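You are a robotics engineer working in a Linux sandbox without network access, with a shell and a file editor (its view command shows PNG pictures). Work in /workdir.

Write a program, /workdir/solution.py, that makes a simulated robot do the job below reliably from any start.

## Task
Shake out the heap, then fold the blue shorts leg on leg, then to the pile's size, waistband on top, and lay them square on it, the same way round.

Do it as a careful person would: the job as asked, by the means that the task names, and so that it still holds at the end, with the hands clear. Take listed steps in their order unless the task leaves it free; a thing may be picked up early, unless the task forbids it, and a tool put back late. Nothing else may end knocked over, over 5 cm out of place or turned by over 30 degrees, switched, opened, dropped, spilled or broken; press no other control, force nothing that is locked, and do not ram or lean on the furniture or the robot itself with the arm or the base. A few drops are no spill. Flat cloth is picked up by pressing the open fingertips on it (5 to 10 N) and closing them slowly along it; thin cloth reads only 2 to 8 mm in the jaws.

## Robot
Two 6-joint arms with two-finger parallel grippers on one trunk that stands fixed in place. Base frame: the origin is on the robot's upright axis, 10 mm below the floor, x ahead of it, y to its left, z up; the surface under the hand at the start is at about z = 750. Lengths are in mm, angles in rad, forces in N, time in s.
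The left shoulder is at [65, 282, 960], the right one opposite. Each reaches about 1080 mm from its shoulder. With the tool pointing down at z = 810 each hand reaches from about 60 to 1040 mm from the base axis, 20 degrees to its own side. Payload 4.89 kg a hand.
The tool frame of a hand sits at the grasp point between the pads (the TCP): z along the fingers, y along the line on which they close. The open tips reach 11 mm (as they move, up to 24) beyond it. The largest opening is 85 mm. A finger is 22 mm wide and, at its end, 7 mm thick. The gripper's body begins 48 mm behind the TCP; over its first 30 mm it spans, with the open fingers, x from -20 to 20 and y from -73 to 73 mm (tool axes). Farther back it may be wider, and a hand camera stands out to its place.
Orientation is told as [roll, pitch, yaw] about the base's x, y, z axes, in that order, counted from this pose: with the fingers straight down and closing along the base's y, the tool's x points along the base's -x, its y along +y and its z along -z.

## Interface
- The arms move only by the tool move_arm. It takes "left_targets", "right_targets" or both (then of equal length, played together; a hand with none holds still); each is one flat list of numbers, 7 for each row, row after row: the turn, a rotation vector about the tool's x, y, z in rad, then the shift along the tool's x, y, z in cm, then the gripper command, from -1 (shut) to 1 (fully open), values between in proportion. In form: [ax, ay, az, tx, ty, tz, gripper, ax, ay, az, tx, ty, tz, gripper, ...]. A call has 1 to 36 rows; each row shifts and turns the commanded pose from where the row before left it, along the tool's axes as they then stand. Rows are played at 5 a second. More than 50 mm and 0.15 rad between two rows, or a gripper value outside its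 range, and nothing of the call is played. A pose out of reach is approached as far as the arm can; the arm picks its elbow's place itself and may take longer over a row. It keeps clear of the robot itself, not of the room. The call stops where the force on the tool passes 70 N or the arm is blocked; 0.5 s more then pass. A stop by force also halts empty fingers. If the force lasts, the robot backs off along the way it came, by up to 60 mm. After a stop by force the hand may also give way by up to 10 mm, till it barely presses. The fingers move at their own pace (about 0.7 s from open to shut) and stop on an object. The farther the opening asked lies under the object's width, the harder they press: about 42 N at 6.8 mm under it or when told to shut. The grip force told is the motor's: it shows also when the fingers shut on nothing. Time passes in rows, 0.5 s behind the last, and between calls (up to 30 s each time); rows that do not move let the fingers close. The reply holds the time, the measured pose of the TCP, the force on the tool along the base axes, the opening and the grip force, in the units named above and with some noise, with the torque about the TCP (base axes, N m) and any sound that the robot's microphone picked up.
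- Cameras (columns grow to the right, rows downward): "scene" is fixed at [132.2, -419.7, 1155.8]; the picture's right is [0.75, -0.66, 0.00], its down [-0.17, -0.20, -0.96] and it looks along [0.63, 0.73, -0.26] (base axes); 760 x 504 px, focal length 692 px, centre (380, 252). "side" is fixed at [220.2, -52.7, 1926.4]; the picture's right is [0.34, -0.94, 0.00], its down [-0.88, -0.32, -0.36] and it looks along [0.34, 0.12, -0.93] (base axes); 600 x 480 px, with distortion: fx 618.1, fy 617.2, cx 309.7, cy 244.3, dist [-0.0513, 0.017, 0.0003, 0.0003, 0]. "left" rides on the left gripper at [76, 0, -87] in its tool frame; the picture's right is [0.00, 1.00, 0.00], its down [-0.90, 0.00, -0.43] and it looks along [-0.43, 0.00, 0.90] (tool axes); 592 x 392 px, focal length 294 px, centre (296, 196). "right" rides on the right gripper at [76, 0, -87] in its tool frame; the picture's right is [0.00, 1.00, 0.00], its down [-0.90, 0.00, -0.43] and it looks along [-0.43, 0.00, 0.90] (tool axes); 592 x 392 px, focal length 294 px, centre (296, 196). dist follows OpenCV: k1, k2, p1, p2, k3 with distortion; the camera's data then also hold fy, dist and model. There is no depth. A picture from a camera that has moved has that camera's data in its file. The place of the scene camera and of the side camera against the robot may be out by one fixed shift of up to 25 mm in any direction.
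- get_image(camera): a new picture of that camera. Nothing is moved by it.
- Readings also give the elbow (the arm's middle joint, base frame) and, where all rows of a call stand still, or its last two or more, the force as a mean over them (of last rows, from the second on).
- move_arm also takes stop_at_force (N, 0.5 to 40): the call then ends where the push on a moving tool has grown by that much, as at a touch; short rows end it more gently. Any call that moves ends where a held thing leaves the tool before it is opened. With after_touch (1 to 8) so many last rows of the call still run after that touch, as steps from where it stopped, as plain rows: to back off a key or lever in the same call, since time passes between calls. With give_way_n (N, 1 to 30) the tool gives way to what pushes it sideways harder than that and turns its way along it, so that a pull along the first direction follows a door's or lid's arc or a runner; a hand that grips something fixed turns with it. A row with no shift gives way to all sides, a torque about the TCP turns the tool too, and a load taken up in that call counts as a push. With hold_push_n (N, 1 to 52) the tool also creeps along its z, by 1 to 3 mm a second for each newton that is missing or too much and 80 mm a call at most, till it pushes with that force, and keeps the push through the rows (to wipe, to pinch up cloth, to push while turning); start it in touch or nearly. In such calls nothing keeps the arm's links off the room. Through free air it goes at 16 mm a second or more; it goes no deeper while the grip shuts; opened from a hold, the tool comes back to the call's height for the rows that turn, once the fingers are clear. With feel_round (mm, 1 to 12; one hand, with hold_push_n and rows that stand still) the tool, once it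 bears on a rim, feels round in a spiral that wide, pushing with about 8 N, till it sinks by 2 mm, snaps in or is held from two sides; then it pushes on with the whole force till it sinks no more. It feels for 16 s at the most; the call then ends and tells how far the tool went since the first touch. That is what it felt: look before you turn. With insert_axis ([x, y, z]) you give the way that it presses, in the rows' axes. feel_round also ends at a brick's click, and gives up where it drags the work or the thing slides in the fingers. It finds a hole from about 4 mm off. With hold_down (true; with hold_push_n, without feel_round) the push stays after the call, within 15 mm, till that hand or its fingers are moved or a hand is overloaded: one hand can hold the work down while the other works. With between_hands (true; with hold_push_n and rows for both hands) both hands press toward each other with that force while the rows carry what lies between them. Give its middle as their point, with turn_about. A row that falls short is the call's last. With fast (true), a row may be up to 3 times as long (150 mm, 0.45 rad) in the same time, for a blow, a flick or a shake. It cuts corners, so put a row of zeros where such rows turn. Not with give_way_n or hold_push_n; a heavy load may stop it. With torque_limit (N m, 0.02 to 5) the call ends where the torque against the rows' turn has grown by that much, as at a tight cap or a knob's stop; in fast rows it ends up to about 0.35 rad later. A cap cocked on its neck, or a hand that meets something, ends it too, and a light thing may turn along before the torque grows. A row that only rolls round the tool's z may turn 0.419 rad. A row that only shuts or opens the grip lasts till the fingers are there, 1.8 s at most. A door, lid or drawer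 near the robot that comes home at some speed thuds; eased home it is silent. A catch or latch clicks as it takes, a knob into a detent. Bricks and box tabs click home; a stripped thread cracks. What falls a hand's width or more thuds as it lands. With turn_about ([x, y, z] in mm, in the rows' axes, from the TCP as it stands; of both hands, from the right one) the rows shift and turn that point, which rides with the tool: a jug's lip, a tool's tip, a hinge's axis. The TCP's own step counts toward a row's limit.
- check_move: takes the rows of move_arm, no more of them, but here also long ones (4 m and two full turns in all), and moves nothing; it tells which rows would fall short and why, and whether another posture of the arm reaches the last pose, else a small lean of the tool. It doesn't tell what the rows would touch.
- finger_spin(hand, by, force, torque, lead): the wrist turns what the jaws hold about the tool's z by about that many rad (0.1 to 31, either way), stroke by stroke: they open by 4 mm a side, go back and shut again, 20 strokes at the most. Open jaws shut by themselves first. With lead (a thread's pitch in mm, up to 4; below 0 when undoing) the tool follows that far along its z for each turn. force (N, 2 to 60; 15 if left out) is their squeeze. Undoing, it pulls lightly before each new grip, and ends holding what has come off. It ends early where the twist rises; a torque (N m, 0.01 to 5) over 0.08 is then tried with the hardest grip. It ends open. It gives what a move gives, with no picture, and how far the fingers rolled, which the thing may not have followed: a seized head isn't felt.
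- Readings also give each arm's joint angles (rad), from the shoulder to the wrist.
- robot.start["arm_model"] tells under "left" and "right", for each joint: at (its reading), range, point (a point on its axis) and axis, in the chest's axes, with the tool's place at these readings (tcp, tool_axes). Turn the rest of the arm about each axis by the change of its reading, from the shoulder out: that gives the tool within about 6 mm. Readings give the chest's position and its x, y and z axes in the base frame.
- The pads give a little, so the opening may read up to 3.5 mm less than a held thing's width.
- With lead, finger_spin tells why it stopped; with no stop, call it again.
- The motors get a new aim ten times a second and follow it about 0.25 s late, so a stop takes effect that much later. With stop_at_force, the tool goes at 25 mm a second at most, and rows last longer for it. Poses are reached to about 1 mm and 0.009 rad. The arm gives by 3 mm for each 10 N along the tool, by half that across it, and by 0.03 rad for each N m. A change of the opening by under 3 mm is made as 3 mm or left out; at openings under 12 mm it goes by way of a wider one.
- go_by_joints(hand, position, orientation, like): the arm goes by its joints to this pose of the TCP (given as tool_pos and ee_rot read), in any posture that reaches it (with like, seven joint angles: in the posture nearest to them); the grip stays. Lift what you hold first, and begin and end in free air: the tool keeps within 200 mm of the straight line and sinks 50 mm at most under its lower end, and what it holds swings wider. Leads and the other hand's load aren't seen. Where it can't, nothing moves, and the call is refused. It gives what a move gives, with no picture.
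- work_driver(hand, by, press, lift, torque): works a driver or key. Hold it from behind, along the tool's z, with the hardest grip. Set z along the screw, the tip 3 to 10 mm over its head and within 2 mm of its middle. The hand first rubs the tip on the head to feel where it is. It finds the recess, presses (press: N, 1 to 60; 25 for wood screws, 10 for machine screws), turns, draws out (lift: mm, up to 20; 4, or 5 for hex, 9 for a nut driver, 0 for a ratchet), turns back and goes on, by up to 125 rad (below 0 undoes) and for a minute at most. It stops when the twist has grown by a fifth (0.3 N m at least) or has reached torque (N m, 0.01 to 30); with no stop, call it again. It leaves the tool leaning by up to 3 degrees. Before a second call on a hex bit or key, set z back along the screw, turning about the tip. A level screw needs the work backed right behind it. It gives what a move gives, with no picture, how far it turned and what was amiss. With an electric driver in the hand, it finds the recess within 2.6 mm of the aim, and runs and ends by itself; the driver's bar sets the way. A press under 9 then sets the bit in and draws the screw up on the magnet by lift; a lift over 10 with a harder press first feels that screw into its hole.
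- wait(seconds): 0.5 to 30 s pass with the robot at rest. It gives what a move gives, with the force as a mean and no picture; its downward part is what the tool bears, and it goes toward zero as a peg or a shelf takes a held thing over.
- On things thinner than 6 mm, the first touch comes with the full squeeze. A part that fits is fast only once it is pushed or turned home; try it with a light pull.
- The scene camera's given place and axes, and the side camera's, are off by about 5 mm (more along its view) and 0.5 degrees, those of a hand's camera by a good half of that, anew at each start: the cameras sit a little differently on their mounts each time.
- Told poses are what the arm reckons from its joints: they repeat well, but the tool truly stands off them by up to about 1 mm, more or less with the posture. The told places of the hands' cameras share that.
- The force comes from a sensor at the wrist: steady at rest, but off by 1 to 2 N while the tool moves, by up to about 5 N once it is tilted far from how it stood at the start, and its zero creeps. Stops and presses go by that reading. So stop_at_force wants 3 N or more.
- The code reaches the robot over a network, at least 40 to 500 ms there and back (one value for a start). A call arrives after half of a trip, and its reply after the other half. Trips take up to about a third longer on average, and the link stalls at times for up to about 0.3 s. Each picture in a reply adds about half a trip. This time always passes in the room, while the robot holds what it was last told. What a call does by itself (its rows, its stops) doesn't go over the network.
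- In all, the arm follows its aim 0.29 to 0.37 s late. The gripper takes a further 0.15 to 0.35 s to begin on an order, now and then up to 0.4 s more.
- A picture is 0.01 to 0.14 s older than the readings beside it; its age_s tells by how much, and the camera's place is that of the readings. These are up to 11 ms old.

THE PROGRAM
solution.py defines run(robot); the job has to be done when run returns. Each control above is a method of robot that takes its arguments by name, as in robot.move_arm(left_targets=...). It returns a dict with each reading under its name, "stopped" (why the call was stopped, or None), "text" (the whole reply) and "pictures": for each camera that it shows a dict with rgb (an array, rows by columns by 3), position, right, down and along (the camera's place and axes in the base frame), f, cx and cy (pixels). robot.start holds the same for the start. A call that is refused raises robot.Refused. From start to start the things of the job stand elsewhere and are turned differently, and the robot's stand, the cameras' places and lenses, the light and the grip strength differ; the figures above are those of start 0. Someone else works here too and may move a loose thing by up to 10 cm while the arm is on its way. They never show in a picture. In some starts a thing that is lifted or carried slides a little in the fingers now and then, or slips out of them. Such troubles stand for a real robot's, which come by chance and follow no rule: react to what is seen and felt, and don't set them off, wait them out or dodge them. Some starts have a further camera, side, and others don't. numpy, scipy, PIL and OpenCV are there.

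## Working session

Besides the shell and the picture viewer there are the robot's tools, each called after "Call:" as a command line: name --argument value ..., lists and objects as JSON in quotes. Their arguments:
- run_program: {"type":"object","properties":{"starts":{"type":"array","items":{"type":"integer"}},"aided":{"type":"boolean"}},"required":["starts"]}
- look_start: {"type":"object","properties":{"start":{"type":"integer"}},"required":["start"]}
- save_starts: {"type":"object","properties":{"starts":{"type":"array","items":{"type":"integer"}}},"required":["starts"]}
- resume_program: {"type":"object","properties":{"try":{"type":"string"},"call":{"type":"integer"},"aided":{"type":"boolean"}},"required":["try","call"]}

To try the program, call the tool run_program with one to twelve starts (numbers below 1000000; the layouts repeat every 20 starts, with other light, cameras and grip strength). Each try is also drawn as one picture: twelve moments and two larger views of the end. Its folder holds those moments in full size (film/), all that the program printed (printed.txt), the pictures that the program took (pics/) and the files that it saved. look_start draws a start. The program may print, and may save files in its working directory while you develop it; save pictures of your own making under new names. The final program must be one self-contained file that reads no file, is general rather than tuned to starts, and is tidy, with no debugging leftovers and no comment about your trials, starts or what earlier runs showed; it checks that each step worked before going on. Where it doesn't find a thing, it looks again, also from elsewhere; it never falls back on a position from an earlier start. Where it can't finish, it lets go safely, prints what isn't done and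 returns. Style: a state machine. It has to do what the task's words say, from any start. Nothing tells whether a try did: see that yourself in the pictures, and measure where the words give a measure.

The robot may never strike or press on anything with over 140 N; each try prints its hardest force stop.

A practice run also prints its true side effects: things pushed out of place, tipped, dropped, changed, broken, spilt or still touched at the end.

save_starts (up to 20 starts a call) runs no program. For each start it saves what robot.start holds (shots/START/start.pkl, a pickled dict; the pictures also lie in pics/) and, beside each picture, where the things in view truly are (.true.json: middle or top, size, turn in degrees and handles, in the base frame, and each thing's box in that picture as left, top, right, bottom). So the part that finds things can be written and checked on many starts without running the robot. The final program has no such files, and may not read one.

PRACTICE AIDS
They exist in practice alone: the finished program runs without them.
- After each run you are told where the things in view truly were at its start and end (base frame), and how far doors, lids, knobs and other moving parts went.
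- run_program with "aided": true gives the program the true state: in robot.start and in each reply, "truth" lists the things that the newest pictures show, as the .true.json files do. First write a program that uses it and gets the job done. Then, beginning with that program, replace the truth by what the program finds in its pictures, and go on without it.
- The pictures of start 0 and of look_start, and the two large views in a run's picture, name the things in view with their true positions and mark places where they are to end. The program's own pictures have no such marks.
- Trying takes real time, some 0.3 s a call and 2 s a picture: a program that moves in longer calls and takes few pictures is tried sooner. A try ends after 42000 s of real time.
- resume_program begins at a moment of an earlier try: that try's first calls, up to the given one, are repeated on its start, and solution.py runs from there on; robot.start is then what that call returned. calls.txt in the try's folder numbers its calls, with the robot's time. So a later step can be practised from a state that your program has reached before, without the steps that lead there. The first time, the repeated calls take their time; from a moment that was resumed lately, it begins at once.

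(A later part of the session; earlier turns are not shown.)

```bash
cd /workdir/dev; cat p/40_see.py p/45_shape.py
```

```text
# ------------------------------------------------------------------- seeing

CELL = 2.0
GRID_ORIGIN = np.array([140.0, -760.0])
GRID = GRID_ORIGIN + CELL * np.stack(np.mgrid[:480, :750], -1)
# What the open fingers hide from the hand's own camera: boxes in the tool's frame.
FINGER_BOXES = (((-16, 16), (37, 62), (-35, 15)), ((-22, 24), (28, 80), (-75, -26)),
                ((-22, 24), (0, 30), (-75, -50)))


def cell_of(xy):
    return np.clip((np.asarray(xy)[..., :2] - GRID_ORIGIN) / CELL, 0, np.array(GRID.shape[:2]) - 1)


def sample(field, xy):
    """The values of a map of the table at any places."""
    return ndimage.map_coordinates(np.asarray(field, np.float32),
                                   np.moveaxis(cell_of(xy), -1, 0), order=1)


def disc(radius):
    size = 2 * int(round(radius / CELL)) + 1
    return cv2.getStructuringElement(cv2.MORPH_ELLIPSE, (size, size))


def morph(mask, operation, radius):
    return cv2.morphologyEx(mask.astype(np.uint8), operation, disc(radius)) > 0


def largest(mask):
    labels, count = ndimage.label(mask)
    return labels == 1 + np.argmax(np.bincount(labels.ravel())[1:]) if count else mask


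def signed_distance(mask):
    """How far each cell lies outside a region; negative inside."""
    inside, outside = (cv2.distanceTransform(m.astype(np.uint8), cv2.DIST_L2, 0) for m in (mask, ~mask))
    return CELL * np.where(mask, 0.5 - inside, outside - 0.5)


def outline(mask):
    """A region's border as places CELL apart, anticlockwise."""
    contours, _ = cv2.findContours(mask.astype(np.uint8), cv2.RETR_EXTERNAL, cv2.CHAIN_APPROX_NONE)
    ring = GRID_ORIGIN + CELL * max(contours, key=len)[:, 0, ::-1]
    ring = ndimage.gaussian_filter1d(ring, 1.0, axis=0, mode="wrap")
    if cv2.contourArea(ring.astype(np.float32), True) < 0:
        ring = ring[::-1]
    return along_line(np.r_[ring, ring[:1]], CELL)


def along_line(points, spacing):
    at = np.r_[0, np.cumsum(distance(points[1:], points[:-1]))]
    return np.stack([np.interp(np.arange(0, at[-1], spacing), at, c) for c in points.T], -1)


class View:
    """A picture of a hand's camera, with the parts that the robot hides."""

    def __init__(self, picture, hand, poses):
        self.origin = np.array(picture["position"], float)
        self.axes = np.array([picture[k] for k in ("right", "down", "along")], float)
        self.f, self.centre = picture["f"], np.array([picture["cx"], picture["cy"]]) - 0.5
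        self.rgb = np.asarray(picture["rgb"], np.float32)
        self.clear = np.ones(self.rgb.shape[:2], np.uint8)
        i = HANDS.index(hand)
        for box, side in itertools.product(FINGER_BOXES, (1, -1)):
            corners = np.array(list(itertools.product(*box))) * (1, side, 1)
            pixels = self.project(grasp_point(poses[i]) + corners @ tool_axes(poses[i]).T)
            cv2.fillConvexPoly(self.clear, cv2.convexHull(pixels.astype(np.int32)), 0)
        for ball, radius in zip(arm_shape(OTHER[hand], poses[1 - i])[0], RADII):
            offset = ball - self.origin
            depth, away = offset @ self.axes[2], np.linalg.norm(offset)
            if depth > 0.45 * away:
                cv2.circle(self.clear, self.project(ball).astype(int).tolist(),
                           int(self.f * (radius + 15) * away / depth ** 2), 0, -1)

    def project(self, points):
        local = (points - self.origin) @ self.axes.T
        return self.centre + self.f * local[..., :2] / np.maximum(local[..., 2:], 1.0)

    def plan(self, z, image=None):
        """The picture, or another of its size, laid on the level z of the table's map."""
        pixels = self.project(np.dstack([GRID, np.full(GRID.shape[:2], z)])).astype(np.float32)
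        return cv2.remap(self.rgb if image is None else image.astype(np.float32),
                         np.clip(pixels, -9, 9999), None, cv2.INTER_LINEAR)

    def shows(self, z):
        return self.plan(z, self.clear) > 0.99

    def tint(self, blur=0.7):
        """Log ratios red over green and green over blue."""
        return -np.diff(np.log(cv2.GaussianBlur(self.rgb, (0, 0), blur) + 4), axis=-1)

    def blue(self):
        """Where the picture shows the blue cloth, judged against its own bluest parts."""
        blueness = -self.tint().sum(-1)
        seen = blueness[self.clear > 0]
        cloth = np.median(seen[seen > np.percentile(seen, 99.5) - 0.22])
        return blueness > (cloth - 0.24 if cloth > 0.25 else 0.4)


def find_room(views, z):
    """Place the alcove by the front edge and the left end of the wooden top."""
    slopes, count = 0, 0
    for view in views:
        warmth = view.plan(z, view.rgb[..., 0] - view.rgb[..., 2])
        shown = morph(view.shows(z), cv2.MORPH_ERODE, 8)
        slopes = slopes + shown * np.array([ndimage.gaussian_filter(warmth, 2, order=order)
                                            for order in ((1, 0), (0, 1))])
        count = count + shown
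    rise, fall = np.clip(slopes / np.maximum(count, 1) * [[[1]], [[-1]]], 0, 4)
    fronts, ends = np.arange(160, 400, 2.0), np.arange(420, 735, 2.0)
    best = None
    for yaw in np.arange(-0.3, 0.3, 0.004):
        ahead, left = heading(yaw), left_of(heading(yaw))
        front = sample(rise, fronts[:, None, None] * ahead + np.arange(-400, 450, 15)[:, None] * left)
        end = sample(fall, ends[:, None, None] * left + np.arange(290, 1000, 12)[:, None] * ahead)
        front, end = front.mean(1), end.mean(1)
        if best is None or front.max() + end.max() > best[0] + best[1]:
            best = front.max(), end.max(), fronts[front.argmax()] * ahead + ends[end.argmax()] * left, yaw
    if min(best[:2]) < 0.8:
        raise Trouble("the table's edges are not to be seen")
    return Room(best[2], best[3], z)


def cloth_region(views, z):
    """Where every view that shows a place shows blue cloth there."""
    shown = np.array([view.shows(z) for view in views])
    blue = np.array([view.plan(z, view.blue()) > 0.5 for view in views])
    region = (blue | ~shown).all(0) & shown.any(0)
    return largest(morph(morph(region, cv2.MORPH_CLOSE, 2), cv2.MORPH_OPEN, 4))


def bends(ring, arm=45):
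    """For each point of an outline, its inner angle and the direction outward."""
    k = int(arm / CELL)
    before, after = unit(np.roll(ring, k, 0) - ring), unit(np.roll(ring, -k, 0) - ring)
    return (bearing(before) - bearing(after)) % (2 * np.pi), left_of(unit(before - after))


def creasing(views, z, area):
    """How much fine light and shade an area of cloth shows, in percent of its brightness."""
    energy = count = 0
    for view in views:
        brightness = np.log(view.plan(z).sum(-1) + 10)
        detail = cv2.GaussianBlur(brightness, (0, 0), 1.5) - cv2.GaussianBlur(brightness, (0, 0), 3.5)
        inner = morph(area & view.shows(z), cv2.MORPH_ERODE, 24)
        energy, count = energy + (detail[inner] ** 2).sum(), count + inner.sum()
    return 100 * np.sqrt(energy / max(count, 1))


def changed(before, after, z, area):
    """The share of an area that differs between two views from about the same place."""
    old, new = (np.log(cv2.GaussianBlur(view.plan(z), (0, 0), 2).sum(-1) + 10) for view in (before, after))
    change = (new - old)[area & before.shows(z) & after.shows(z)]
    return np.mean(np.abs(change - np.median(change)) > 0.2)


# ------------------------------------------------------- the shorts' pattern

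# Half of the flat shorts as (down from the waist, out from the middle).
HALF = np.array([[0, 0], [0, 185], [45, 190], [115, 223], [165, 245], [215, 258], [315, 277],
                 [468, 301], [465, 47], [305, 18], [282, 0]], float)
WHOLE = np.r_[HALF, HALF[-2:0:-1] * (1, -1)]
WAIST, LENGTH, HEM = HALF[1, 1], *HALF.max(0)
# A folded pair seen from above: the waist lies on the legs, which show at one side.
PACKET = np.array([[0, 0], [0, 188], [40, 192], [72, 210], [72, 288], [86, 308], [180, 295],
                   [240, 283], [267, 268], [267, 0]], float)
# Where one leg, the halved and the folded shorts show neither seams nor edges.
LEG_CORE = np.array([[45, 40], [45, 340], [470, 340], [470, 70]], float)
HALF_CORE = np.array([[55, -20], [55, 330], [470, 330], [470, 68], [200, -20]], float)
PACKET_CORE = np.array([[50, 10], [50, 175], [215, 235], [215, 10]], float)


class Frame:
    """Where a pattern lies: its origin, and the direction from the hems to the waist."""

    def __init__(self, x, y, angle):
        self.origin, self.angle = np.array([x, y]), angle
        self.up = heading(angle)
        self.right = -left_of(self.up)

    def at(self, points):
        return self.origin + np.asarray(points) @ [-self.up, self.right]

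    def own(self, xy):
        return (xy - self.origin) @ np.transpose([-self.up, self.right])


def filled(polygon):
    mask = np.zeros(GRID.shape[:2], np.uint8)
    return cv2.fillPoly(mask, [np.round(cell_of(polygon))[:, ::-1].astype(np.int32)], 1) > 0


def fit_pattern(pattern, region, angles):
    """Lay a pattern on a region: its frame and the share of its border that agrees."""
    border = along_line(np.r_[pattern, pattern[:1]], 10)
    gap = signed_distance(region)
    middle = Frame(*GRID[240, 375], 0)
    centre = middle.own(GRID[filled(middle.at(pattern))].mean(0))
    best = None
    for angle in angles:
        x = np.r_[GRID[region].mean(0) - Frame(0, 0, angle).at(centre), angle]
        for slack in (25, 6):
            found = optimize.least_squares(lambda p: sample(gap, Frame(*p).at(border)), x, loss="cauchy",
                                           f_scale=slack, x_scale=(1, 1, 0.004), max_nfev=25,
                                           jac=lambda p: np.transpose([
                                               (sample(gap, Frame(*p + step).at(border))
                                                - sample(gap, Frame(*p - step).at(border))) / (2 * step.sum())
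                                               for step in np.diag([2, 2, 0.008])]))
            x = found.x
        share = np.mean(np.exp(-(found.fun / 15) ** 2))
        if best is None or share > best[1]:
            best = Frame(*x), share
    return best


def find_waistband(ring, region):
    """The left and right end of a straight edge with the seat of the shorts behind it, or None."""
    angle, _ = bends(ring, 35)
    corners = np.flatnonzero((angle == ndimage.minimum_filter1d(angle, 25, mode="wrap")) & (angle < 2.65))
    seat = np.stack(np.mgrid[30:190:10, -140:141:10], -1)
    best = None, np.inf
    for i, j in itertools.permutations(corners, 2):
        right, left = ring[i], ring[j]
        length = distance(left, right)
        if not 2 * WAIST - 85 < length < 2 * WAIST + 25:
            continue
        frame = Frame(*(left + right) / 2, bearing(right - left) + np.pi / 2)
        bow = np.abs(frame.own(np.roll(ring, -i, 0)[:(j - i) % len(ring)])[:, 0]).max()
        crotch = 30 + np.argmin(sample(region, frame.at(np.c_[30:500, np.zeros(470)])))
        if bow < 32 and sample(region, frame.at(seat)).mean() > 0.96 and 200 < crotch < 400:
            best = min(best, ((left, right), angle[i] + angle[j] - length / 100), key=lambda pair: pair[1])
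    return best[0]


def dark_packets(brightness, shown):
    """For each quarter of a turn, where a dark PACKET fits the edges in a map best."""
    slopes = [(np.clip(ndimage.gaussian_filter(brightness, 1.5, order=order), -0.12, 0.12)
               * morph(shown, cv2.MORPH_ERODE, 8))[::2, ::2] for order in ((1, 0), (0, 1))]
    cells, patch = GRID[::2, ::2].reshape(-1, 2), np.s_[:281:2, :281:2]
    middle, found = GRID[patch].mean((0, 1)), []
    for angle in np.linspace(-0.25 * np.pi, 1.75 * np.pi, 96, endpoint=False):
        corner = -Frame(0, 0, angle).at(PACKET.max(0) / 2)
        shape = filled(Frame(*middle + corner, angle).at(PACKET))[patch].astype(np.float32)
        score = sum(cv2.filter2D(slope, -1, -ndimage.gaussian_filter(shape, 1.2, order=order))
                    for slope, order in zip(slopes, ((1, 0), (0, 1))))
        score *= cv2.filter2D(shown[::2, ::2].astype(np.float32), -1, shape) ** 2
        found.append((score.max(), *cells[score.argmax()] + corner, angle))
    return [Frame(*max(found[k:k + 24])[1:]) for k in range(0, 96, 24)]


def find_pile(view, room, z):
    """The frame of the pile's top garment, whose surface is at the level z."""
    brightness = np.log(view.plan(z)[..., 0] + 4)
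    colour = np.dstack([brightness / 0.2, view.plan(z, view.tint()) / 0.065])
    u, v = np.moveaxis(room.uv(GRID), -1, 0)
    shown = view.shows(z) & (u > -5) & (u < room.DEPTH) & (v > 30)
    shown &= ~morph(view.plan(z, view.blue()) > 0.5, cv2.MORPH_DILATE, 8)
    best = None, 0.7
    for frame in dark_packets(brightness, shown):
        rough = filled(frame.at(PACKET))
        core = (morph(rough, cv2.MORPH_ERODE, 16) & shown).astype(np.float32)
        own = (cv2.GaussianBlur(colour * core[..., None], (0, 0), 12)
               / (cv2.GaussianBlur(core, (0, 0), 12)[..., None] + 1e-6))
        alike = (np.abs(colour - own).max(-1) < 1) & morph(rough, cv2.MORPH_DILATE, 30) & shown
        region = largest(morph(morph(alike, cv2.MORPH_OPEN, 4) | (core > 0), cv2.MORPH_CLOSE, 8))
        if region.any():
            best = max(best, fit_pattern(PACKET, region, [frame.angle]), key=lambda fit: fit[1])
    if best[0] is None:
        raise Trouble("the pile is not to be seen")
    return best[0]
```

```bash
cd /workdir/dev; cat p/50_hands.py hook.py p/70_run.py
```

```text
# ----------------------------------------------------------- handling cloth

LOOKOUT = np.array([[420, 170, 1355, 0, 0, 0.05], [420, -170, 1355, 0, 0, 0.05]], float)
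PARKED = np.array([[330, 260, 1180, 0, 0, 0], [330, -280, 1180, 0, 0, 0]], float)
PRESS, HOLD = 8.0, 18.0
FREE_AREA = ((330, 640), (400, 780))


def waypoint(xy, height, across, lean=(0, 0)):
    """A place and height over the table, the line the jaws close on, and whither the wrist leans."""
    return np.r_[xy[:2], height, bearing(across), lean]


def by_any_hands(*tracks):
    return [dict(zip(hands, tracks)) for hands in itertools.permutations((0, 1), len(tracks))]


class Handler(Arms):
    """Looks at the table, and pinches, carries, strokes and lets go of cloth."""

    def views(self, hands=HANDS):
        poses = np.array([self.measured(hand) for hand in HANDS])
        return [View(self.robot.get_image(camera=hand)["pictures"][hand], hand, poses) for hand in hands]

    def look(self, poses, cameras=HANDS):
        """Take the empty hands to these poses and look with their cameras."""
        empty = self.grip > 0
        goal = ease(self.room, np.where(empty[:, None], poses, self.pose)[None], empty[:, None])[0][0]
        if np.abs((goal - self.pose) * PER_UNIT).max() > 5 or self.grip[empty].min() < OPEN - 2:
            self.travel(goal, OPEN * empty)
        return self.views([hand for hand, free in zip(HANDS, empty) if free and hand in cameras])

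    def touch(self, i, xy, above):
        """The height of what lies at a place, felt from so far above the table."""
        goal, idle = self.pose.copy(), np.arange(2)[:, None] != i
        goal[i] = [*xy, self.room.z + above, 0, 0, 0]
        goal = ease(self.room, goal[None], idle | LEANS & (np.arange(6) == 5))[0][0]
        self.travel(goal, (OPEN, OPEN))
        low = goal.copy()
        low[i, 2] -= above + 45
        if not self.play(glide([goal, low], 4), stop_at_force=4):
            raise Trouble("nothing was felt under the hand")
        self.play(self.still(2), hands=[i])
        z = self.measured(HANDS[i])[2] + tip_rise(OPEN)
        self.play(glide([self.pose, goal], 40))
        return z

    def where(self, i):
        """A hand's present pose as a waypoint."""
        return waypoint(self.pose[i], self.pose[i, 2] - self.room.z, left_of(heading(self.pose[i, 3])))

    def plan(self, *choices):
        """Find the easiest way of the first choice that the arms have room for.

        A choice is a list of ways, and a way gives some hands a track of waypoints that begins
        on the cloth.  Returns those hands and the key poses of both arms.
        """
        for ways in choices:
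            rated = [self.rate(way, flips) for way in ways
                     for flips in itertools.product(*[(0,) if i in self.shut else (0, np.pi) for i in way])]
            effort, hands, keys = min(rated, key=lambda rating: rating[0])
            if effort < np.inf:
                return hands, keys
        raise Trouble("the arms have no room for the move")

    def rate(self, way, flips):
        """The effort, hands and key poses of a way, with the hands turned about or not."""
        hands = list(way)
        keys = np.tile(PARKED, (len(way[hands[0]]), 1, 1))
        free = np.ones(keys.shape, bool)
        for i, flip in zip(hands, flips):
            keys[:, i] = self.poses_along(i, np.array(way[i]), flip)
            free[:, i], free[0, i, 4] = LEANS, i in self.shut
        keys[0, self.shut] = self.pose[self.shut]
        eased, worst = ease(self.room, keys, free)
        bend = np.abs(eased - keys)[:, hands, 4:]
        if worst > TOLERATED or np.abs(eased[0, [i for i in hands if i not in self.shut], 5]).max(initial=0) > 0.85:
            return np.inf, hands, eased
        twist = 0.2 * np.ptp(keys[:, :, 3], axis=0).max() + 0.05 * (keys[[0, -1], :, 3] ** 2).sum()
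        return worst / 10 + bend[0].max() + bend.max() + twist, hands, eased

    def poses_along(self, i, track, flip):
        yaw = np.unwrap(track[:, 3]) - np.pi / 2 + flip
        own, wanted = ((yaw[0], self.pose[i, 3]) if i in self.shut
                       else (yaw.mean(), bearing(track[:, :3] - arm_base(HANDS[i])).mean()))
        yaw += wanted + wrap(own - wanted) - own
        lean = [left_of(turned(way, -angle)) for angle, way in zip(yaw, track[:, 4:])]
        return np.c_[track[:, :2], track[:, 2] + self.room.z, yaw, lean]

    def set_down(self, hands, stance, width, hover=90):
        """Bring the fingertips, opened so wide, down on the places of a stance."""
        low = stance.copy()
        low[hands, :3] += tip_rise(width) * tool_axes(stance[hands])[..., 2]
        low[hands, 2] += 11 * np.abs(np.sin(stance[hands, 5]))
        high, free, grips = low.copy(), np.ones((2, 6), bool), self.grip.copy()
        high[hands, 2] += hover
        free[hands + self.shut], grips[hands] = LEANS, width
        self.travel(ease(self.room, high[None], free)[0][0], grips)
        goal = self.pose.copy()
        goal[hands] = low[hands]
        near = goal + (self.pose - goal) * 20 / hover
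        self.play(np.r_[glide([self.pose, near], 45), glide([near, goal], 20)], hands=hands)

    def pinch(self, hands, stance, width, hover=90, press=PRESS):
        """Press the fingertips on the cloth and close them along it."""
        self.set_down(hands, stance, width, hover)
        shares = np.array([1, 1, 0.75, 0.5, 0.25, 0])
        grips = np.tile(self.grip, (len(shares), 1))
        grips[:, hands] *= shares[:, None]
        self.play(self.still(len(shares)), grips, hands, hold_push_n=press)
        self.check_hold("the pinch caught no cloth")

    def holding(self):
        return [i for i in self.shut if self.opening(i) > 0.8]

    def check_hold(self, fault="the cloth slipped out of the fingers"):
        if self.holding() != self.shut:
            raise Trouble(fault)

    def move(self, hands, keys, step=48, turn=0.14, ramp=2, **options):
        """Take hands through key poses; they lean, and an idle arm gives way, as needed."""
        path = np.concatenate([self.pose[None], glide([self.pose, *keys], step, turn, ramp)])
        free = np.ones(path.shape, bool)
        free[:, hands + self.shut] = LEANS
        free[0] = False
        path, worst = ease(self.room, path, free)
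        if worst > max(TOLERATED + 8, crowding(self.room, self.pose).max() + 2):
            raise Trouble("the arms have no room to go on")
        return self.play(path[1:], **options)

    def carry(self, keys, *pace, **options):
        stopped = self.move([], keys, *pace, **options)
        self.check_hold()
        if stopped and "stop_at_force" not in options:
            raise Trouble(stopped)

    def shake(self, stroke=80, times=2):
        drop = np.zeros((2, 6))
        drop[self.shut, 2] = -stroke
        self.play(self.pose + np.array([1, 1, 0, 0] * times)[:, None, None] * drop, fast=True)
        self.check_hold()

    def stretch(self, most):
        """Part the hands till the cloth between them is taut; returns their span."""
        goal, span = self.pose.copy(), distance(*self.pose)
        goal[:, :2] += (goal - goal[::-1])[:, :2] * max(most / span - 1, 0) / 2
        self.carry([goal], 8, stop_at_force=3.5)
        return distance(*self.pose)

    def let_go(self, hands, width=40.0, away=(0.0, 0.0), rise=90):
        """Open the jaws, draw them off the cloth by a level step, and rise."""
        grips, off = self.grip.copy(), self.pose.copy()
        grips[hands] = width
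        self.play(self.still(1), grips)
        off[hands, :2] += away
        up = np.zeros((2, 6))
        up[hands, 2] = rise
        try:
            self.move(hands, [off, off + up], 30)
        except Trouble:
            self.move(hands, [self.pose + up / 2], 30)

    def gather(self):
        """Bring two hands that hold the cloth together, so that it hangs slack."""
        goal = self.pose.copy()
        goal[:, :2] += (goal - goal[::-1])[:, :2] * min(220 / distance(*goal) - 1, 0) / 2
        self.carry([goal], 30)

    def put_down(self):
        """Lower what the hands hold onto the free part of the table, and let go of it."""
        hands, low = self.shut, self.pose.copy()
        if self.holding() and low[hands, 2].max() > self.room.z + 100:
            middle = low[hands, :2].mean(0)
            low[hands, :2] += self.room.xy(*np.clip(self.room.uv(middle), *FREE_AREA)) - middle
            over = low.copy()
            over[hands, 2], low[hands, 2] = np.minimum(low[hands, 2], self.room.z + 380), self.room.z + 70
            with contextlib.suppress(Trouble):
                self.move([], [over, low], 40)
        if hands:
            self.let_go(hands, 60, rise=70 * (self.pose[hands, 2] < self.room.z + 150))

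    def slide(self, lines, level, press=0, width=2):
        """Rest the fingertips of one hand on the start of each line and draw them along it.

        A hand whose line has no length holds the cloth down meanwhile.
        """
        hands, keys = self.plan([{i: [waypoint(place, level + 9, across) for place in line]
                                  for (i, line), across in zip(way.items(), jaws)}
                                 for way in by_any_hands(*lines)
                                 for jaws in itertools.product(self.room.axes, repeat=len(lines))])
        self.set_down(hands, keys[0], width, 70)
        resting = [i for i, line in zip(hands, lines) if not distance(*line)]
        moving = [i for i in hands if i not in resting]
        self.play(self.still(4), hands=resting or moving, hold_push_n=HOLD if resting else PRESS,
                  hold_down=bool(resting and moving))
        if moving:
            path = self.still(2)
            path[:, moving] += (keys - keys[0])[:, moving]
            self.play(np.r_[self.still(2), glide(path, 15)], hands=moving, hold_push_n=press)
        clear = self.pose.copy()
        clear[hands, 2] += 70
        self.move(hands, [clear])
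# ---- development hooks
import time, pickle, os, traceback
_LOG=open('log.txt','a'); _T0=time.time(); _S={'truth':None,'n':0,'calls':0,'all':{}}
def log(*a):
    print(*a,file=_LOG); _LOG.flush()
np.set_printoptions(precision=2,suppress=True,linewidth=200)
class Spy:
    def __init__(s,robot): s._r=robot; s.start=robot.start; s.Refused=robot.Refused; s._t(robot.start)
    def _t(s,rep):
        for t in rep.get('truth') or []:
            if t['name']=='blue shorts': _S['truth']=t
    def move_arm(s,**k):
        rep=s._r.move_arm(**k); s._t(rep); _S['calls']+=1
        n=max(len(v) for a,v in k.items() if 'targets' in a)//7
        t=_S['truth']
        log('#%d t%.1f w%d n%d %s %s'%(_S['calls'],rep['time'],time.time()-_T0,n,{a:v for a,v in k.items() if 'targets' not in a} or '',('STOP '+rep['stopped'][:70]) if rep['stopped'] else ''),
            *['| %s %s F%s o%.1f'%(h[0],np.round(rep[h+'_tool_pos']).astype(int).tolist(),rep[h+'_contact_force'],rep[h+'_opening']) for h in HANDS if h+'_targets' in k],
            *[l[:120] for l in rep['text'].split('\n') if not l.startswith(('time','left_','right_','chest','left joints','right joints','stopped'))])
        if t and t!=_S.get('was'): _S['was']=t; log('      T',np.array(t['own_corners']+[t['neck']]).astype(int).tolist(),t['lies_open'],t['top_z'])
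        return rep
    def get_image(s,**k):
        rep=s._r.get_image(**k); s._t(rep); _S['calls']+=1; return rep
    def __getattr__(s,n):
        _S['calls']+=1
        return getattr(s._r,n)
_views=Handler.views
def _spy_views(self,hands=HANDS):
    V=_views(self,hands); _S['n']+=1
    pickle.dump(dict(views=[dict(position=v.origin,right=v.axes[0],down=v.axes[1],along=v.axes[2],f=v.f,cx=v.centre[0]+.5,cy=v.centre[1]+.5,png=cv2.imencode('.png',v.rgb.astype(np.uint8))[1]) for v in V],hands=hands,
        poses=np.array([self.measured(h) for h in HANDS]),room=self.room and (self.room.corner,self.room.yaw,self.room.z),truth=_S['truth'],call=_S['calls']),open('look%02d.pkl'%_S['n'],'wb'))
    log('LOOK',_S['n'],'call',_S['calls'])
    return V
Handler.views=_spy_views
def guarded(fn):
    def run(robot):
        try: fn(Spy(robot))
        except Exception:
            log(traceback.format_exc()); print(traceback.format_exc()[-250:])
    return run
LIMIT=100*60; BITE=[0]
_step=Job.step
def _spy_step(self,state):
    if time.time()-_T0>LIMIT and not self.arms.shut and (state.name in('TAKE_CORNER','TAKE_HEMS','SURVEY') or self.lays and state.name=='SPREAD_BY_WAIST') or time.time()-_T0>LIMIT+1500 and state.name=='TRAIL_OUT': log('TIMEUP'); print('dev time up'); return State.DONE
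    BITE[0]=((6,26),(10,38))[int(self.arms.robot.start['left_tool_pos'][0]*10+.5)%2]; log('STATE',state.name,BITE[0][1]); self.fault=None
    nxt=_step(self,state)
    if self.fault is not None:
        log('TROUBLE',self.fault,'@',[f.name for f in traceback.extract_tb(getattr(self.fault,'__traceback__',None))][1:])
        _S['bad']=_S.get('bad',0)+1
        if _S['bad']>12: print('dev: too many troubles'); return State.DONE
    if nxt is State.DONE and time.time()-_T0<LIMIT-900: log('FORCED'); self.on_pile=False; return State.INSPECT
    return nxt
Job.step=_spy_step
run=guarded(run)
def run(robot):
    Job(robot).run()
```

```bash
cd /workdir/dev; cat p/60_job.py
```

```text
# ------------------------------------------------------------------ the job

# Places as (u, v).  Cloth is shaken only where it would fall on the table.
SHAKING_PLACE = np.array([250.0, 730.0])
# Where each hand alone shakes the shorts, and from where to where it trails them out.
TRAILS = (((260, 730), (150, 800), (620, 440)), ((260, 680), (150, 590), (600, 880)))
PAIR_HEIGHT, SINGLE_HEIGHT = 560, 730
# The outer edges that the folded shorts are to have, in the pile's frame.
PACKET_EDGES = np.array([PACKET.min(0) - (6, 3), PACKET.max(0) + (2, 3)])
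# Strokes on one half of the shorts: where one hand holds, and from where to where the other goes.
STROKES = np.array([[(105, 45), (55, 140), (20, 215)], [(220, 50), (215, 165), (210, 290)],
                    [(370, 110), (410, 205), (440, 320)]])
# Pairs of places along the second fold at which it is pressed flat.
PATS = np.array([[(220, 55), (220, 225)], [(245, 95), (245, 245)]])
# The second fold runs askew by this angle, which keeps the drooping hems out to the pile's width.
SLANT = 0.045
MOST_STEPS, MOST_MISSES, MOST_LAYS, MOST_SECONDS = 300, 9, 4, 2200


class State(enum.Enum):
    """The steps of the job, each with what is not done while it lasts."""

    SURVEY = "the table and the pile are not found"
    INSPECT = "the shorts are not shaken out"
    TAKE_CORNER = "the shorts are not picked up"
    TRAIL_OUT = "the shorts are not drawn out"
    TAKE_TAIL = "the shorts are not held by two corners"
    TAKE_HEMS = "a side of the shorts is tucked in"
    SPREAD_BY_HEMS = "the shorts are not spread out"
    SPREAD_BY_WAIST = "the shorts do not lie flat"
    TURN_BACK_FLAPS = "a side of the shorts is turned over"
    FOLD_LEGS = "the shorts are not folded leg on leg"
    SMOOTH = "the shorts are not smooth"
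    FOLD_ONTO_PILE = "the shorts are not folded onto the pile"
    PAT_DOWN = "the folded shorts are not pressed flat"
    CHECK = "the folded shorts are not checked"
    RECOVER = "the shorts are not folded"
    GIVE_UP = "the shorts do not lie neatly on the pile"
    DONE = "nothing"


class Likeness(enum.Enum):
    NONE, ROUGH, CLOSE = range(3)


def drape(start, end, high, low, power=2.0):
    """Places and heights along which hanging cloth settles with its tail trailing behind."""
    shares = np.linspace(0, 1, 8)
    heights = high * (1 - shares * (1 - (low / high) ** power)) ** (1 / power)
    return list(zip(np.linspace(start, end, len(shares)), heights))


def corner_near(ring, place, out, reach=65):
    """The point of an outline near a place that stands out farthest in a direction."""
    gaps = distance(ring, place)
    near = ring[gaps < gaps.min() + reach]
    return near[np.argmax(near @ out)]


def corner_grips(left, right):
    """Where to pinch both ends of an edge, named as seen from the cloth."""
    along = unit(right - left)
    return [waypoint(end - 12 * left_of(along) - 16 * side * along, 10, left_of(along))
            for side, end in ((-1, left), (1, right))]


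def edges_at(own, s):
    """The left and right edge of an outline, in a pattern's frame, so far down from the waist."""
    gaps = np.abs(own[:, 0] - s)
    level = own[gaps < gaps.min() + 6, 1]
    return level.min(), level.max()


class Job:
    """The state machine: each state has a method of its name that returns the next state."""

    def __init__(self, robot):
        self.arms = Handler(robot)
        self.room = self.pile = self.pile_height = self.bare_pile = None
        self.views = self.region = self.ring = self.frame = self.grips = self.fault = None
        self.tail_side = None  # the direction in which the corner lies that last hung lowest
        self.by_corner = self.hems_tried = self.halved = self.on_pile = False
        self.misses = self.spreads = self.strokes = self.lays = self.last_hand = 0

    def run(self):
        state = State.SURVEY
        for _ in range(MOST_STEPS):
            state = self.step(state)
            if state in (State.DONE, State.GIVE_UP) or self.misses > MOST_MISSES or self.time_left() < 0:
                break
        self.clear_away()
        if state is not State.DONE:
            print(f"Not done: {state.value}." + (f" The last trouble: {self.fault}." if self.fault else ""))

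    def time_left(self):
        return MOST_SECONDS - self.arms.reading["time"]

    def step(self, state):
        try:
            return getattr(self, state.name.lower())()
        except (Trouble, self.arms.robot.Refused) as trouble:
            self.fault = trouble
            self.misses += 1
            return State.RECOVER if self.pile_height else State.SURVEY

    def clear_away(self):
        with contextlib.suppress(Trouble, self.arms.robot.Refused):
            self.arms.put_down()
            self.arms.travel(LOOKOUT)

    def see_shorts(self, height=3):
        for shift in ((0, 0, 0), (-80, 0, 60), (60, 60, 0)):
            self.views = self.arms.look(LOOKOUT + np.r_[shift, 0, 0, 0])
            self.region = cloth_region(self.views, self.room.z + height)
            if self.region.sum() * CELL ** 2 > 5000:
                self.ring = outline(self.region)
                return
        raise Trouble("the shorts are not to be seen")

    def view_over_pile(self):
        u, v = self.room.uv(self.pile.at(PACKET_EDGES.mean(0)))
        poses = LOOKOUT.copy()
        poses[0] = [*self.room.xy(u + 15, max(v, 265)), self.room.z + 480, self.room.yaw, 0, 0.15]
        return self.arms.look(poses, HANDS[:1])[0]

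    def likeness(self, pattern):
        """Fit a pattern with its waist far from the robot, and grade how the shorts fill it."""
        self.frame, share = fit_pattern(pattern, self.region, [self.room.yaw])
        gaps = sample(signed_distance(self.region), self.frame.at(along_line(np.r_[pattern, pattern[:1]], 10)))
        cover = self.region.sum() / filled(self.frame.at(pattern)).sum()
        log('FIT %.2f a%.2f g%d,%d' % (share, cover, gaps.min(), gaps.max()), self.room.uv(self.frame.origin), wrap(self.frame.angle - self.room.yaw))
        if share < 0.45 or cover < 0.72 or abs(wrap(self.frame.angle - self.room.yaw)) > 0.3:
            return Likeness.NONE
        if share > 0.55 and 0.89 < cover < 1.17 and -45 < gaps.min() and gaps.max() < 58:
            return Likeness.CLOSE
        return Likeness.ROUGH

    def pinch(self, hands, *args, **options):
        self.arms.pinch(hands, *args, **options)
        self.misses, self.last_hand = 0, min(hands, key=self.arms.opening)

    def survey(self):
        """Find the table, its height, the pile and its height."""
        arms = self.arms
        poses = LOOKOUT + np.r_[((0, 0, 0), (-50, 40, 0), (30, -40, -50))[self.misses % 3], 0, 0, 0]
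        back = arms.pose.copy()
        back[:, :3] = np.c_[poses[:, :2] + (30, 0), np.maximum(back[:, 2] + 20, 950)]
        arms.play(glide([arms.pose, back, poses], 70), (OPEN, OPEN))
        views = arms.views()
        arms.room = find_room(views, 745)
        self.room = arms.room = find_room(views, arms.touch(1, arms.room.xy(130, 880), 22))
        self.pile = find_pile(views[0], self.room, self.room.z + 40)
        self.pile_height = arms.touch(0, self.pile.at((150, 215)), 75) - self.room.z
        log('PILE', self.pile_height)
        return State.INSPECT

    def recover(self):
        """Go on with the newest grip that still holds the shorts up; otherwise put them down."""
        arms = self.arms
        keep = [i for i in (self.last_hand, 1 - self.last_hand)
                if i in arms.holding() and arms.pose[i, 2] > self.room.z + 100][:1]
        if not keep or self.misses > 2:
            arms.put_down()
            return State.CHECK if self.on_pile else State.INSPECT
        if len(arms.holding()) == 2:
            arms.gather()
        for i in set(arms.shut) - set(keep):
            arms.let_go([i], 60, rise=60 * (arms.pose[i, 2] < self.room.z + 150))
        self.halved = False
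        return State.TRAIL_OUT

    def inspect(self):
        """See how the shorts lie, and choose the step that fits."""
        self.see_shorts()
        if self.halved and self.misses < 3:
            likeness = self.likeness(HALF)
            if likeness is Likeness.CLOSE and self.strokes and self.creases(HALF_CORE, 8) < 1.25:
                return State.FOLD_ONTO_PILE
            if likeness is not Likeness.NONE and self.strokes < 2:
                return State.SMOOTH
        self.halved = False
        likeness = self.likeness(WHOLE) if self.spreads and self.misses < 4 else Likeness.NONE
        if likeness is not Likeness.NONE:
            return self.step_when_flat(likeness)
        if self.tail_side is not None and self.spreads < 2 and self.misses < 3:
            ends = find_waistband(self.ring, self.region)
            if ends:
                self.grips = corner_grips(*ends)
                return State.SPREAD_BY_WAIST
        return State.TAKE_CORNER

    def step_when_flat(self, likeness):
        """Fold the flat shorts if they lie open all round; otherwise try ever stronger remedies."""
        if not self.strokes and self.flaps():
            return State.TURN_BACK_FLAPS
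        if likeness is Likeness.CLOSE and self.misses < 2:
            return State.FOLD_LEGS
        if likeness is Likeness.CLOSE or self.spreads < 2 + bool(self.strokes):
            self.grips = corner_grips(*self.corners(0, WAIST, 1))
            return State.SPREAD_BY_WAIST
        self.grips = corner_grips(*self.corners(LENGTH, -HEM, -1))
        return State.TAKE_CORNER if self.hems_tried else State.TAKE_HEMS

    def flaps(self):
        """The sides of the flat shorts on which an edge lies turned over."""
        return [side for side in (-1, 1) if self.creases(LEG_CORE * (1, side), 3) > 1.45]

    def corners(self, s, w, way):
        """The two corners of the flat shorts near (s, -w) and (s, w), at the edge that faces up or down."""
        frame = self.frame
        return [corner_near(self.ring, frame.at((s, side * w)), way * (frame.up + 0.6 * side * frame.right))
                for side in (-1, 1)]

    def creases(self, core, height):
        found = creasing(self.views, self.room.z + height, self.region & filled(self.frame.at(core)))
        log('CREASE %.2f' % found)
        return found

    def bite(self):
        """How far in and how wide to pinch a tip: little, for one layer, and more after each miss."""
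        return np.array(BITE[0]) + 13 * (self.misses % 4)

    def grips_at(self, k):
        """The two ways to pinch a point of the outline."""
        out = bends(self.ring)[1][k]
        place = self.ring[k] - self.bite()[0] * out
        place -= self.room.axes[0] * max(self.room.uv(place)[0] - 660, 0)
        on_pile = sample(signed_distance(filled(self.pile.at(PACKET))), place[None])[0] < 30
        return [waypoint(place, 10 + on_pile * self.pile_height, across) for across in (left_of(out), out)]

    def trail_ways(self, i, grip, low):
        """The ways of one hand from its grip up to where it shakes, and on along its trail."""
        shaking, start, end = (self.room.xy(*p) for p in TRAILS[i])
        u, v = self.room.uv(grip)
        clear = self.room.xy(u, min(v, 950))
        halfway = self.room.xy(np.clip(u, 220, 320), (min(v, 950) + TRAILS[i][0][1]) / 2)
        turn = (bearing(end - start) + np.pi / 2 - grip[3]) % np.pi
        return [{i: [grip, waypoint(clear, max(grip[2], 130), heading(grip[3])),
                     waypoint(halfway, max(grip[2], 330), heading(grip[3] + by / 2)),
                     *(waypoint(*step, heading(grip[3] + by)) for step in
                       [(shaking, SINGLE_HEIGHT), *drape(start, end, SINGLE_HEIGHT - 20, low, 1.6)])]}
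                for by in (turn, turn - np.pi)]

    def take_corner(self):
        """Pinch a tip of the shorts: the one that hung lowest, or else the one farthest out."""
        ring = self.ring
        reach = distance(ring, ring.mean(0)) if self.tail_side is None else ring @ self.tail_side
        place = self.room.uv(ring)
        awkward = distance(place, np.clip(place, (30, 150), (680, 990)))
        tips = [np.argmax(reach - 5 * awkward), np.argmin(distance(place, SHAKING_PLACE))]
        hands, keys = self.arms.plan(*[[way for i in (0, 1) for grip in self.grips_at(k)
                                        for way in self.trail_ways(i, grip, 230)]
                                       for k in tips[self.misses > 5:]])
        self.pinch(hands, keys[0], self.bite()[1], hover=140)
        self.by_corner = self.tail_side is not None
        self.tail_side, self.hems_tried, self.spreads = None, False, 0
        return State.TRAIL_OUT

    def trail_out(self):
        """Shake the shorts from one hand and trail them out, so that the lowest corner lies free."""
        arms = self.arms
        i, = arms.shut
        _, keys = arms.plan(self.trail_ways(i, arms.where(i), 230 if self.by_corner else 50))
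        arms.carry(keys[1:4], 65, 0.22)
        arms.shake()
        arms.carry(keys[4:5], 30)
        arms.carry(keys[5:], 48, 0.2, ramp=6)
        self.tail_side, self.spreads = unit(keys[4, i, :2] - keys[-1, i, :2]), 0
        if self.by_corner:
            return State.TAKE_TAIL
        arms.let_go([i], 60)
        return State.INSPECT

    def lift_way(self, left, right):
        """The way of both hands from their grips up to the shaking place, side by side."""
        turn = wrap(bearing(self.room.axes[1]) - bearing(right - left))
        middle, top = (left + right)[:2] / 2, self.room.xy(*SHAKING_PLACE)
        return {i: [waypoint(middle + (top - middle) * k + turned(grip[:2] - middle, turn * k),
                             max(grip[2], height), heading(grip[3] + turn * k))
                    for k, height in ((0, 0), (0, 110), (0.6, 280), (1, PAIR_HEIGHT))]
                for i, grip in enumerate((left, right))}

    def take_tail(self):
        """With the free hand take the corner that hung lowest, and lift the shorts by both."""
        arms = self.arms
        i, = arms.shut
        self.by_corner = False
        self.see_shorts()
        away = self.ring - arms.pose[i, :2]
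        reach = np.linalg.norm(away, axis=1) * (away @ self.tail_side > 0)
        log('TAIL', self.room.uv(self.ring[np.argmax(reach)]), reach.max())
        if reach.max() < 200:
            raise Trouble("the tail of the shorts is not to be seen")
        self.by_corner = True
        pairs = [(arms.where(i), grip)[::1 - 2 * i] for grip in self.grips_at(np.argmax(reach))]
        _, keys = arms.plan([self.lift_way(*pair) for pair in pairs])
        self.pinch([1 - i], keys[0], self.bite()[1])
        arms.carry(keys[1:], 60, 0.2)
        return State.SPREAD_BY_HEMS

    def lift_by_grips(self):
        grips = sorted(self.grips, key=lambda grip: self.room.uv(grip)[1])
        hands, keys = self.arms.plan([self.lift_way(*grips)])
        self.pinch(hands, keys[0], 50 + 15 * min(self.misses, 2))
        self.by_corner = True
        self.arms.carry(keys[1:], 60, 0.2)

    def take_hems(self):
        """Lift the flat shorts by their hems, so that a tucked waist can fall open."""
        self.hems_tried = True
        self.lift_by_grips()
        return State.SPREAD_BY_HEMS

    def side_by_side(self, xy, height, span, lean=0.0):
        """Both hands a span apart across the table, turned as they are."""
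        ahead, right = self.room.axes
        return np.array([[*xy + side * span / 2 * right, self.room.z + height, yaw,
                          *left_of(turned(lean * ahead, -yaw))]
                         for side, yaw in zip((-1, 1), self.arms.pose[:, 3])])

    def spread_by_hems(self):
        """Shake the shorts between two corners and lay them down with the waist toward the robot."""
        arms, room = self.arms, self.room
        span = arms.stretch(580) - 20
        log('SPAN', span + 20)
        if span < 430:
            raise Trouble("the hands do not hold far corners")
        arms.carry([self.side_by_side(room.xy(*SHAKING_PLACE), PAIR_HEIGHT, span)])
        arms.shake()
        keys = [self.side_by_side(*step, min(span, 520))
                for step in drape(room.xy(60, 750), room.xy(600, 670), 470, 20)]
        arms.carry(keys[:1])
        arms.carry(keys[1:], ramp=6)
        arms.let_go([0, 1])
        self.tail_side, self.spreads = -room.axes[0], 0
        return State.INSPECT

    def spread_by_waist(self):
        """Lift the shorts by both ends of the waistband, shake them and lay them flat."""
        arms, room = self.arms, self.room
        self.lift_by_grips()
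        span = arms.stretch(2 * WAIST) - 8
        log('SPAN', span)
        if span > 2 * WAIST - 21:
            raise Trouble("the corners were not those of the waistband")
        arms.carry([self.side_by_side(room.xy(*SHAKING_PLACE), PAIR_HEIGHT, span)])
        arms.shake()
        lane = np.clip(room.uv(self.pile.at([(0, HEM), (280, HEM)]))[:, 1].max() + HEM + 40, 720, 745)
        keys = [self.side_by_side(xy, height, span, 0.5 * max(1 - height / 200, 0))
                for xy, height in drape(room.xy(-20, lane), room.xy(530, lane), LENGTH, 30)]
        keys.append(self.side_by_side(room.xy(550, lane), 12, span, 0.6))
        arms.carry(keys[:1])
        arms.carry(keys[1:], ramp=6)
        arms.let_go([0, 1], 35, 35 * room.axes[0])
        self.tail_side, self.strokes = -room.axes.sum(0), 0
        self.spreads += 1
        return State.INSPECT

    def stroke(self, strokes):
        self.strokes += 1
        for held, start, end in self.frame.at(strokes):
            self.arms.slide([(held, held), (start, end)], 0, 2)

    def turn_back_flaps(self):
        self.stroke(np.concatenate([(STROKES - (0, 45)) * (1, side) for side in self.flaps()]))
        return State.INSPECT

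    def fold_legs(self):
        """Carry the left edge, by waist and hem, over onto the right one."""
        arms, frame = self.arms, self.frame
        own, tracks = frame.own(self.ring), []
        inseams = own[np.abs(own[:, 1]) < 140]
        for s, edges, short in ((LENGTH - 45, edges_at(inseams, LENGTH - 70), 17), (40, edges_at(own, 40), 28)):
            left = edges_at(own, s)[0]
            radius = np.clip(np.mean(edges), -20, 20) - left - short
            tracks.append([waypoint(frame.at((s, left + 10 + radius * (1 - np.cos(k)))),
                                    10 + 4 * k + 0.62 * radius * np.sin(k), frame.right,
                                    frame.right * 0.5 * (k / np.pi) ** 2) for k in np.linspace(0, np.pi, 9)])
        hands, keys = arms.plan(by_any_hands(*tracks))
        self.pinch(hands, keys[0], 50)
        arms.carry(keys[1:], 40)
        self.halved, self.tail_side, self.spreads, self.strokes = True, None, 0, 0
        arms.let_go(hands, 30, 35 * frame.right)
        return State.INSPECT

    def smooth(self):
        """Draw the halved shorts to the pile's side, and stroke them from the fold outward."""
        arms, frame = self.arms, self.frame
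        way = self.room.axes[1] * (560 - self.room.uv(frame.at((270, 0)))[1])
        if np.linalg.norm(way) > 50:
            arms.slide([(place, place + way) for place in frame.at([(70, 35), (380, 95)])], 0, 4)
        else:
            self.stroke(STROKES)
        return State.INSPECT

    def way_onto_pile(self, lean):
        """Lift the shorts by their middle, and settle them on the pile with the legs below."""
        fold, own = PACKET[:, 0].max(), self.frame.own(self.ring)
        waist, crotch = self.frame.at([(s, edges_at(own, s)[0]) for s in (30, fold - 25)])
        lying = Frame(*crotch - 19 * self.frame.up, bearing(waist - crotch) - SLANT)
        laid = Frame(*self.pile.at((fold - 9, 0)), self.pile.angle - SLANT - 0.015)
        width = edges_at(lying.own(self.ring), 0)[1]
        descent = [(-297, 300), *drape(-315, -100, 255, 20), (-78, 17)]
        profile = [(lying, 0, 14), (lying, -17, 150), (lying, -67, 350),
                   *((laid, s, self.pile_height + height) for s, height in descent)]
        return {i: [waypoint(on.at((s, w)), height, on.up, max(lean - 0.2 * i, 0) * on.right)
                    for on, s, height in profile] for i, w in enumerate((48, width - 24))}

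    def fold_onto_pile(self):
        """Double the halved shorts to the pile's size and lay them on it, waistband on top."""
        arms = self.arms
        self.bare_pile = self.view_over_pile()
        self.pile = find_pile(self.bare_pile, self.room, self.room.z + self.pile_height)
        self.see_shorts(6)
        if self.likeness(HALF) is not Likeness.CLOSE:
            raise Trouble("the shorts do not lie leg on leg")
        _, keys = arms.plan([self.way_onto_pile(0.2)], [self.way_onto_pile(0.45)])
        lean = np.abs(keys[3:, 0, 5]).max()
        log('LEAN', lean)
        hands, keys = arms.plan([self.way_onto_pile(lean)])
        self.pinch(hands, keys[0], OPEN, press=10)
        arms.carry(keys[1:5], 40)
        arms.carry(keys[5:], 25)
        self.halved, self.on_pile = False, True
        self.lays += 1
        arms.let_go(hands, 30, -60 * self.pile.up)
        return State.PAT_DOWN

    def pat_down(self):
        """Press the bulging fold flat, with one hand at a time where two have no room."""
        for places in self.pile.at(PATS):
            lines = [(place, place) for place in places]
            try:
                self.arms.slide(lines, self.pile_height + 8, width=45)
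            except Trouble:
                for line in lines:
                    self.arms.slide([line], self.pile_height + 8, width=45)
        return State.CHECK

    def flaw(self):
        """What is wrong with the shorts on the pile, or None."""
        top = self.room.z + self.pile_height
        self.views = [self.view_over_pile()]
        self.region = cloth_region(self.views, top + 10)
        log(self.arms.robot.get_image(camera="scene") and '')
        if self.region.sum() * CELL ** 2 < 5000:
            return "they are not on the pile"
        self.frame, share = fit_pattern(PACKET, self.region, [self.pile.angle])
        own = self.pile.own(outline(self.region))
        beyond = np.array([PACKET_EDGES[0] - own.min(0), own.max(0) - PACKET_EDGES[1]])
        around = morph(filled(self.pile.at(PACKET)), cv2.MORPH_DILATE, 60) & ~morph(self.region, cv2.MORPH_DILATE, 14)
        log('PACKET', beyond.ravel().round(), 'turn %.2f share %.2f moved %.2f' % (wrap(self.frame.angle - self.pile.angle), share, changed(self.bare_pile, self.views[0], top, around)))
        flaws = {"the pile has moved": changed(self.bare_pile, self.views[0], top, around) > 0.08,
                 "they are not of its size": np.abs(beyond.sum(0)).max() > 19,
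                 "they are off its edges": beyond.max() > 13 or beyond.min() < -21,
                 "they are not square": abs(wrap(self.frame.angle - self.pile.angle)) > 0.1 or share < 0.72,
                 "they are creased": self.creases(PACKET_CORE, self.pile_height + 20) > 1.2}
        return next((flaw for flaw, found in flaws.items() if found), None)

    def check(self):
        """Measure the folded shorts against the pile, and begin anew if they are not neat."""
        self.fault = self.flaw()
        if self.fault is None:
            return State.DONE
        if self.lays >= MOST_LAYS or self.time_left() < MOST_SECONDS / 3:
            return State.GIVE_UP
        self.on_pile, self.tail_side = False, self.pile.up + self.pile.right / 3
        return State.INSPECT
```

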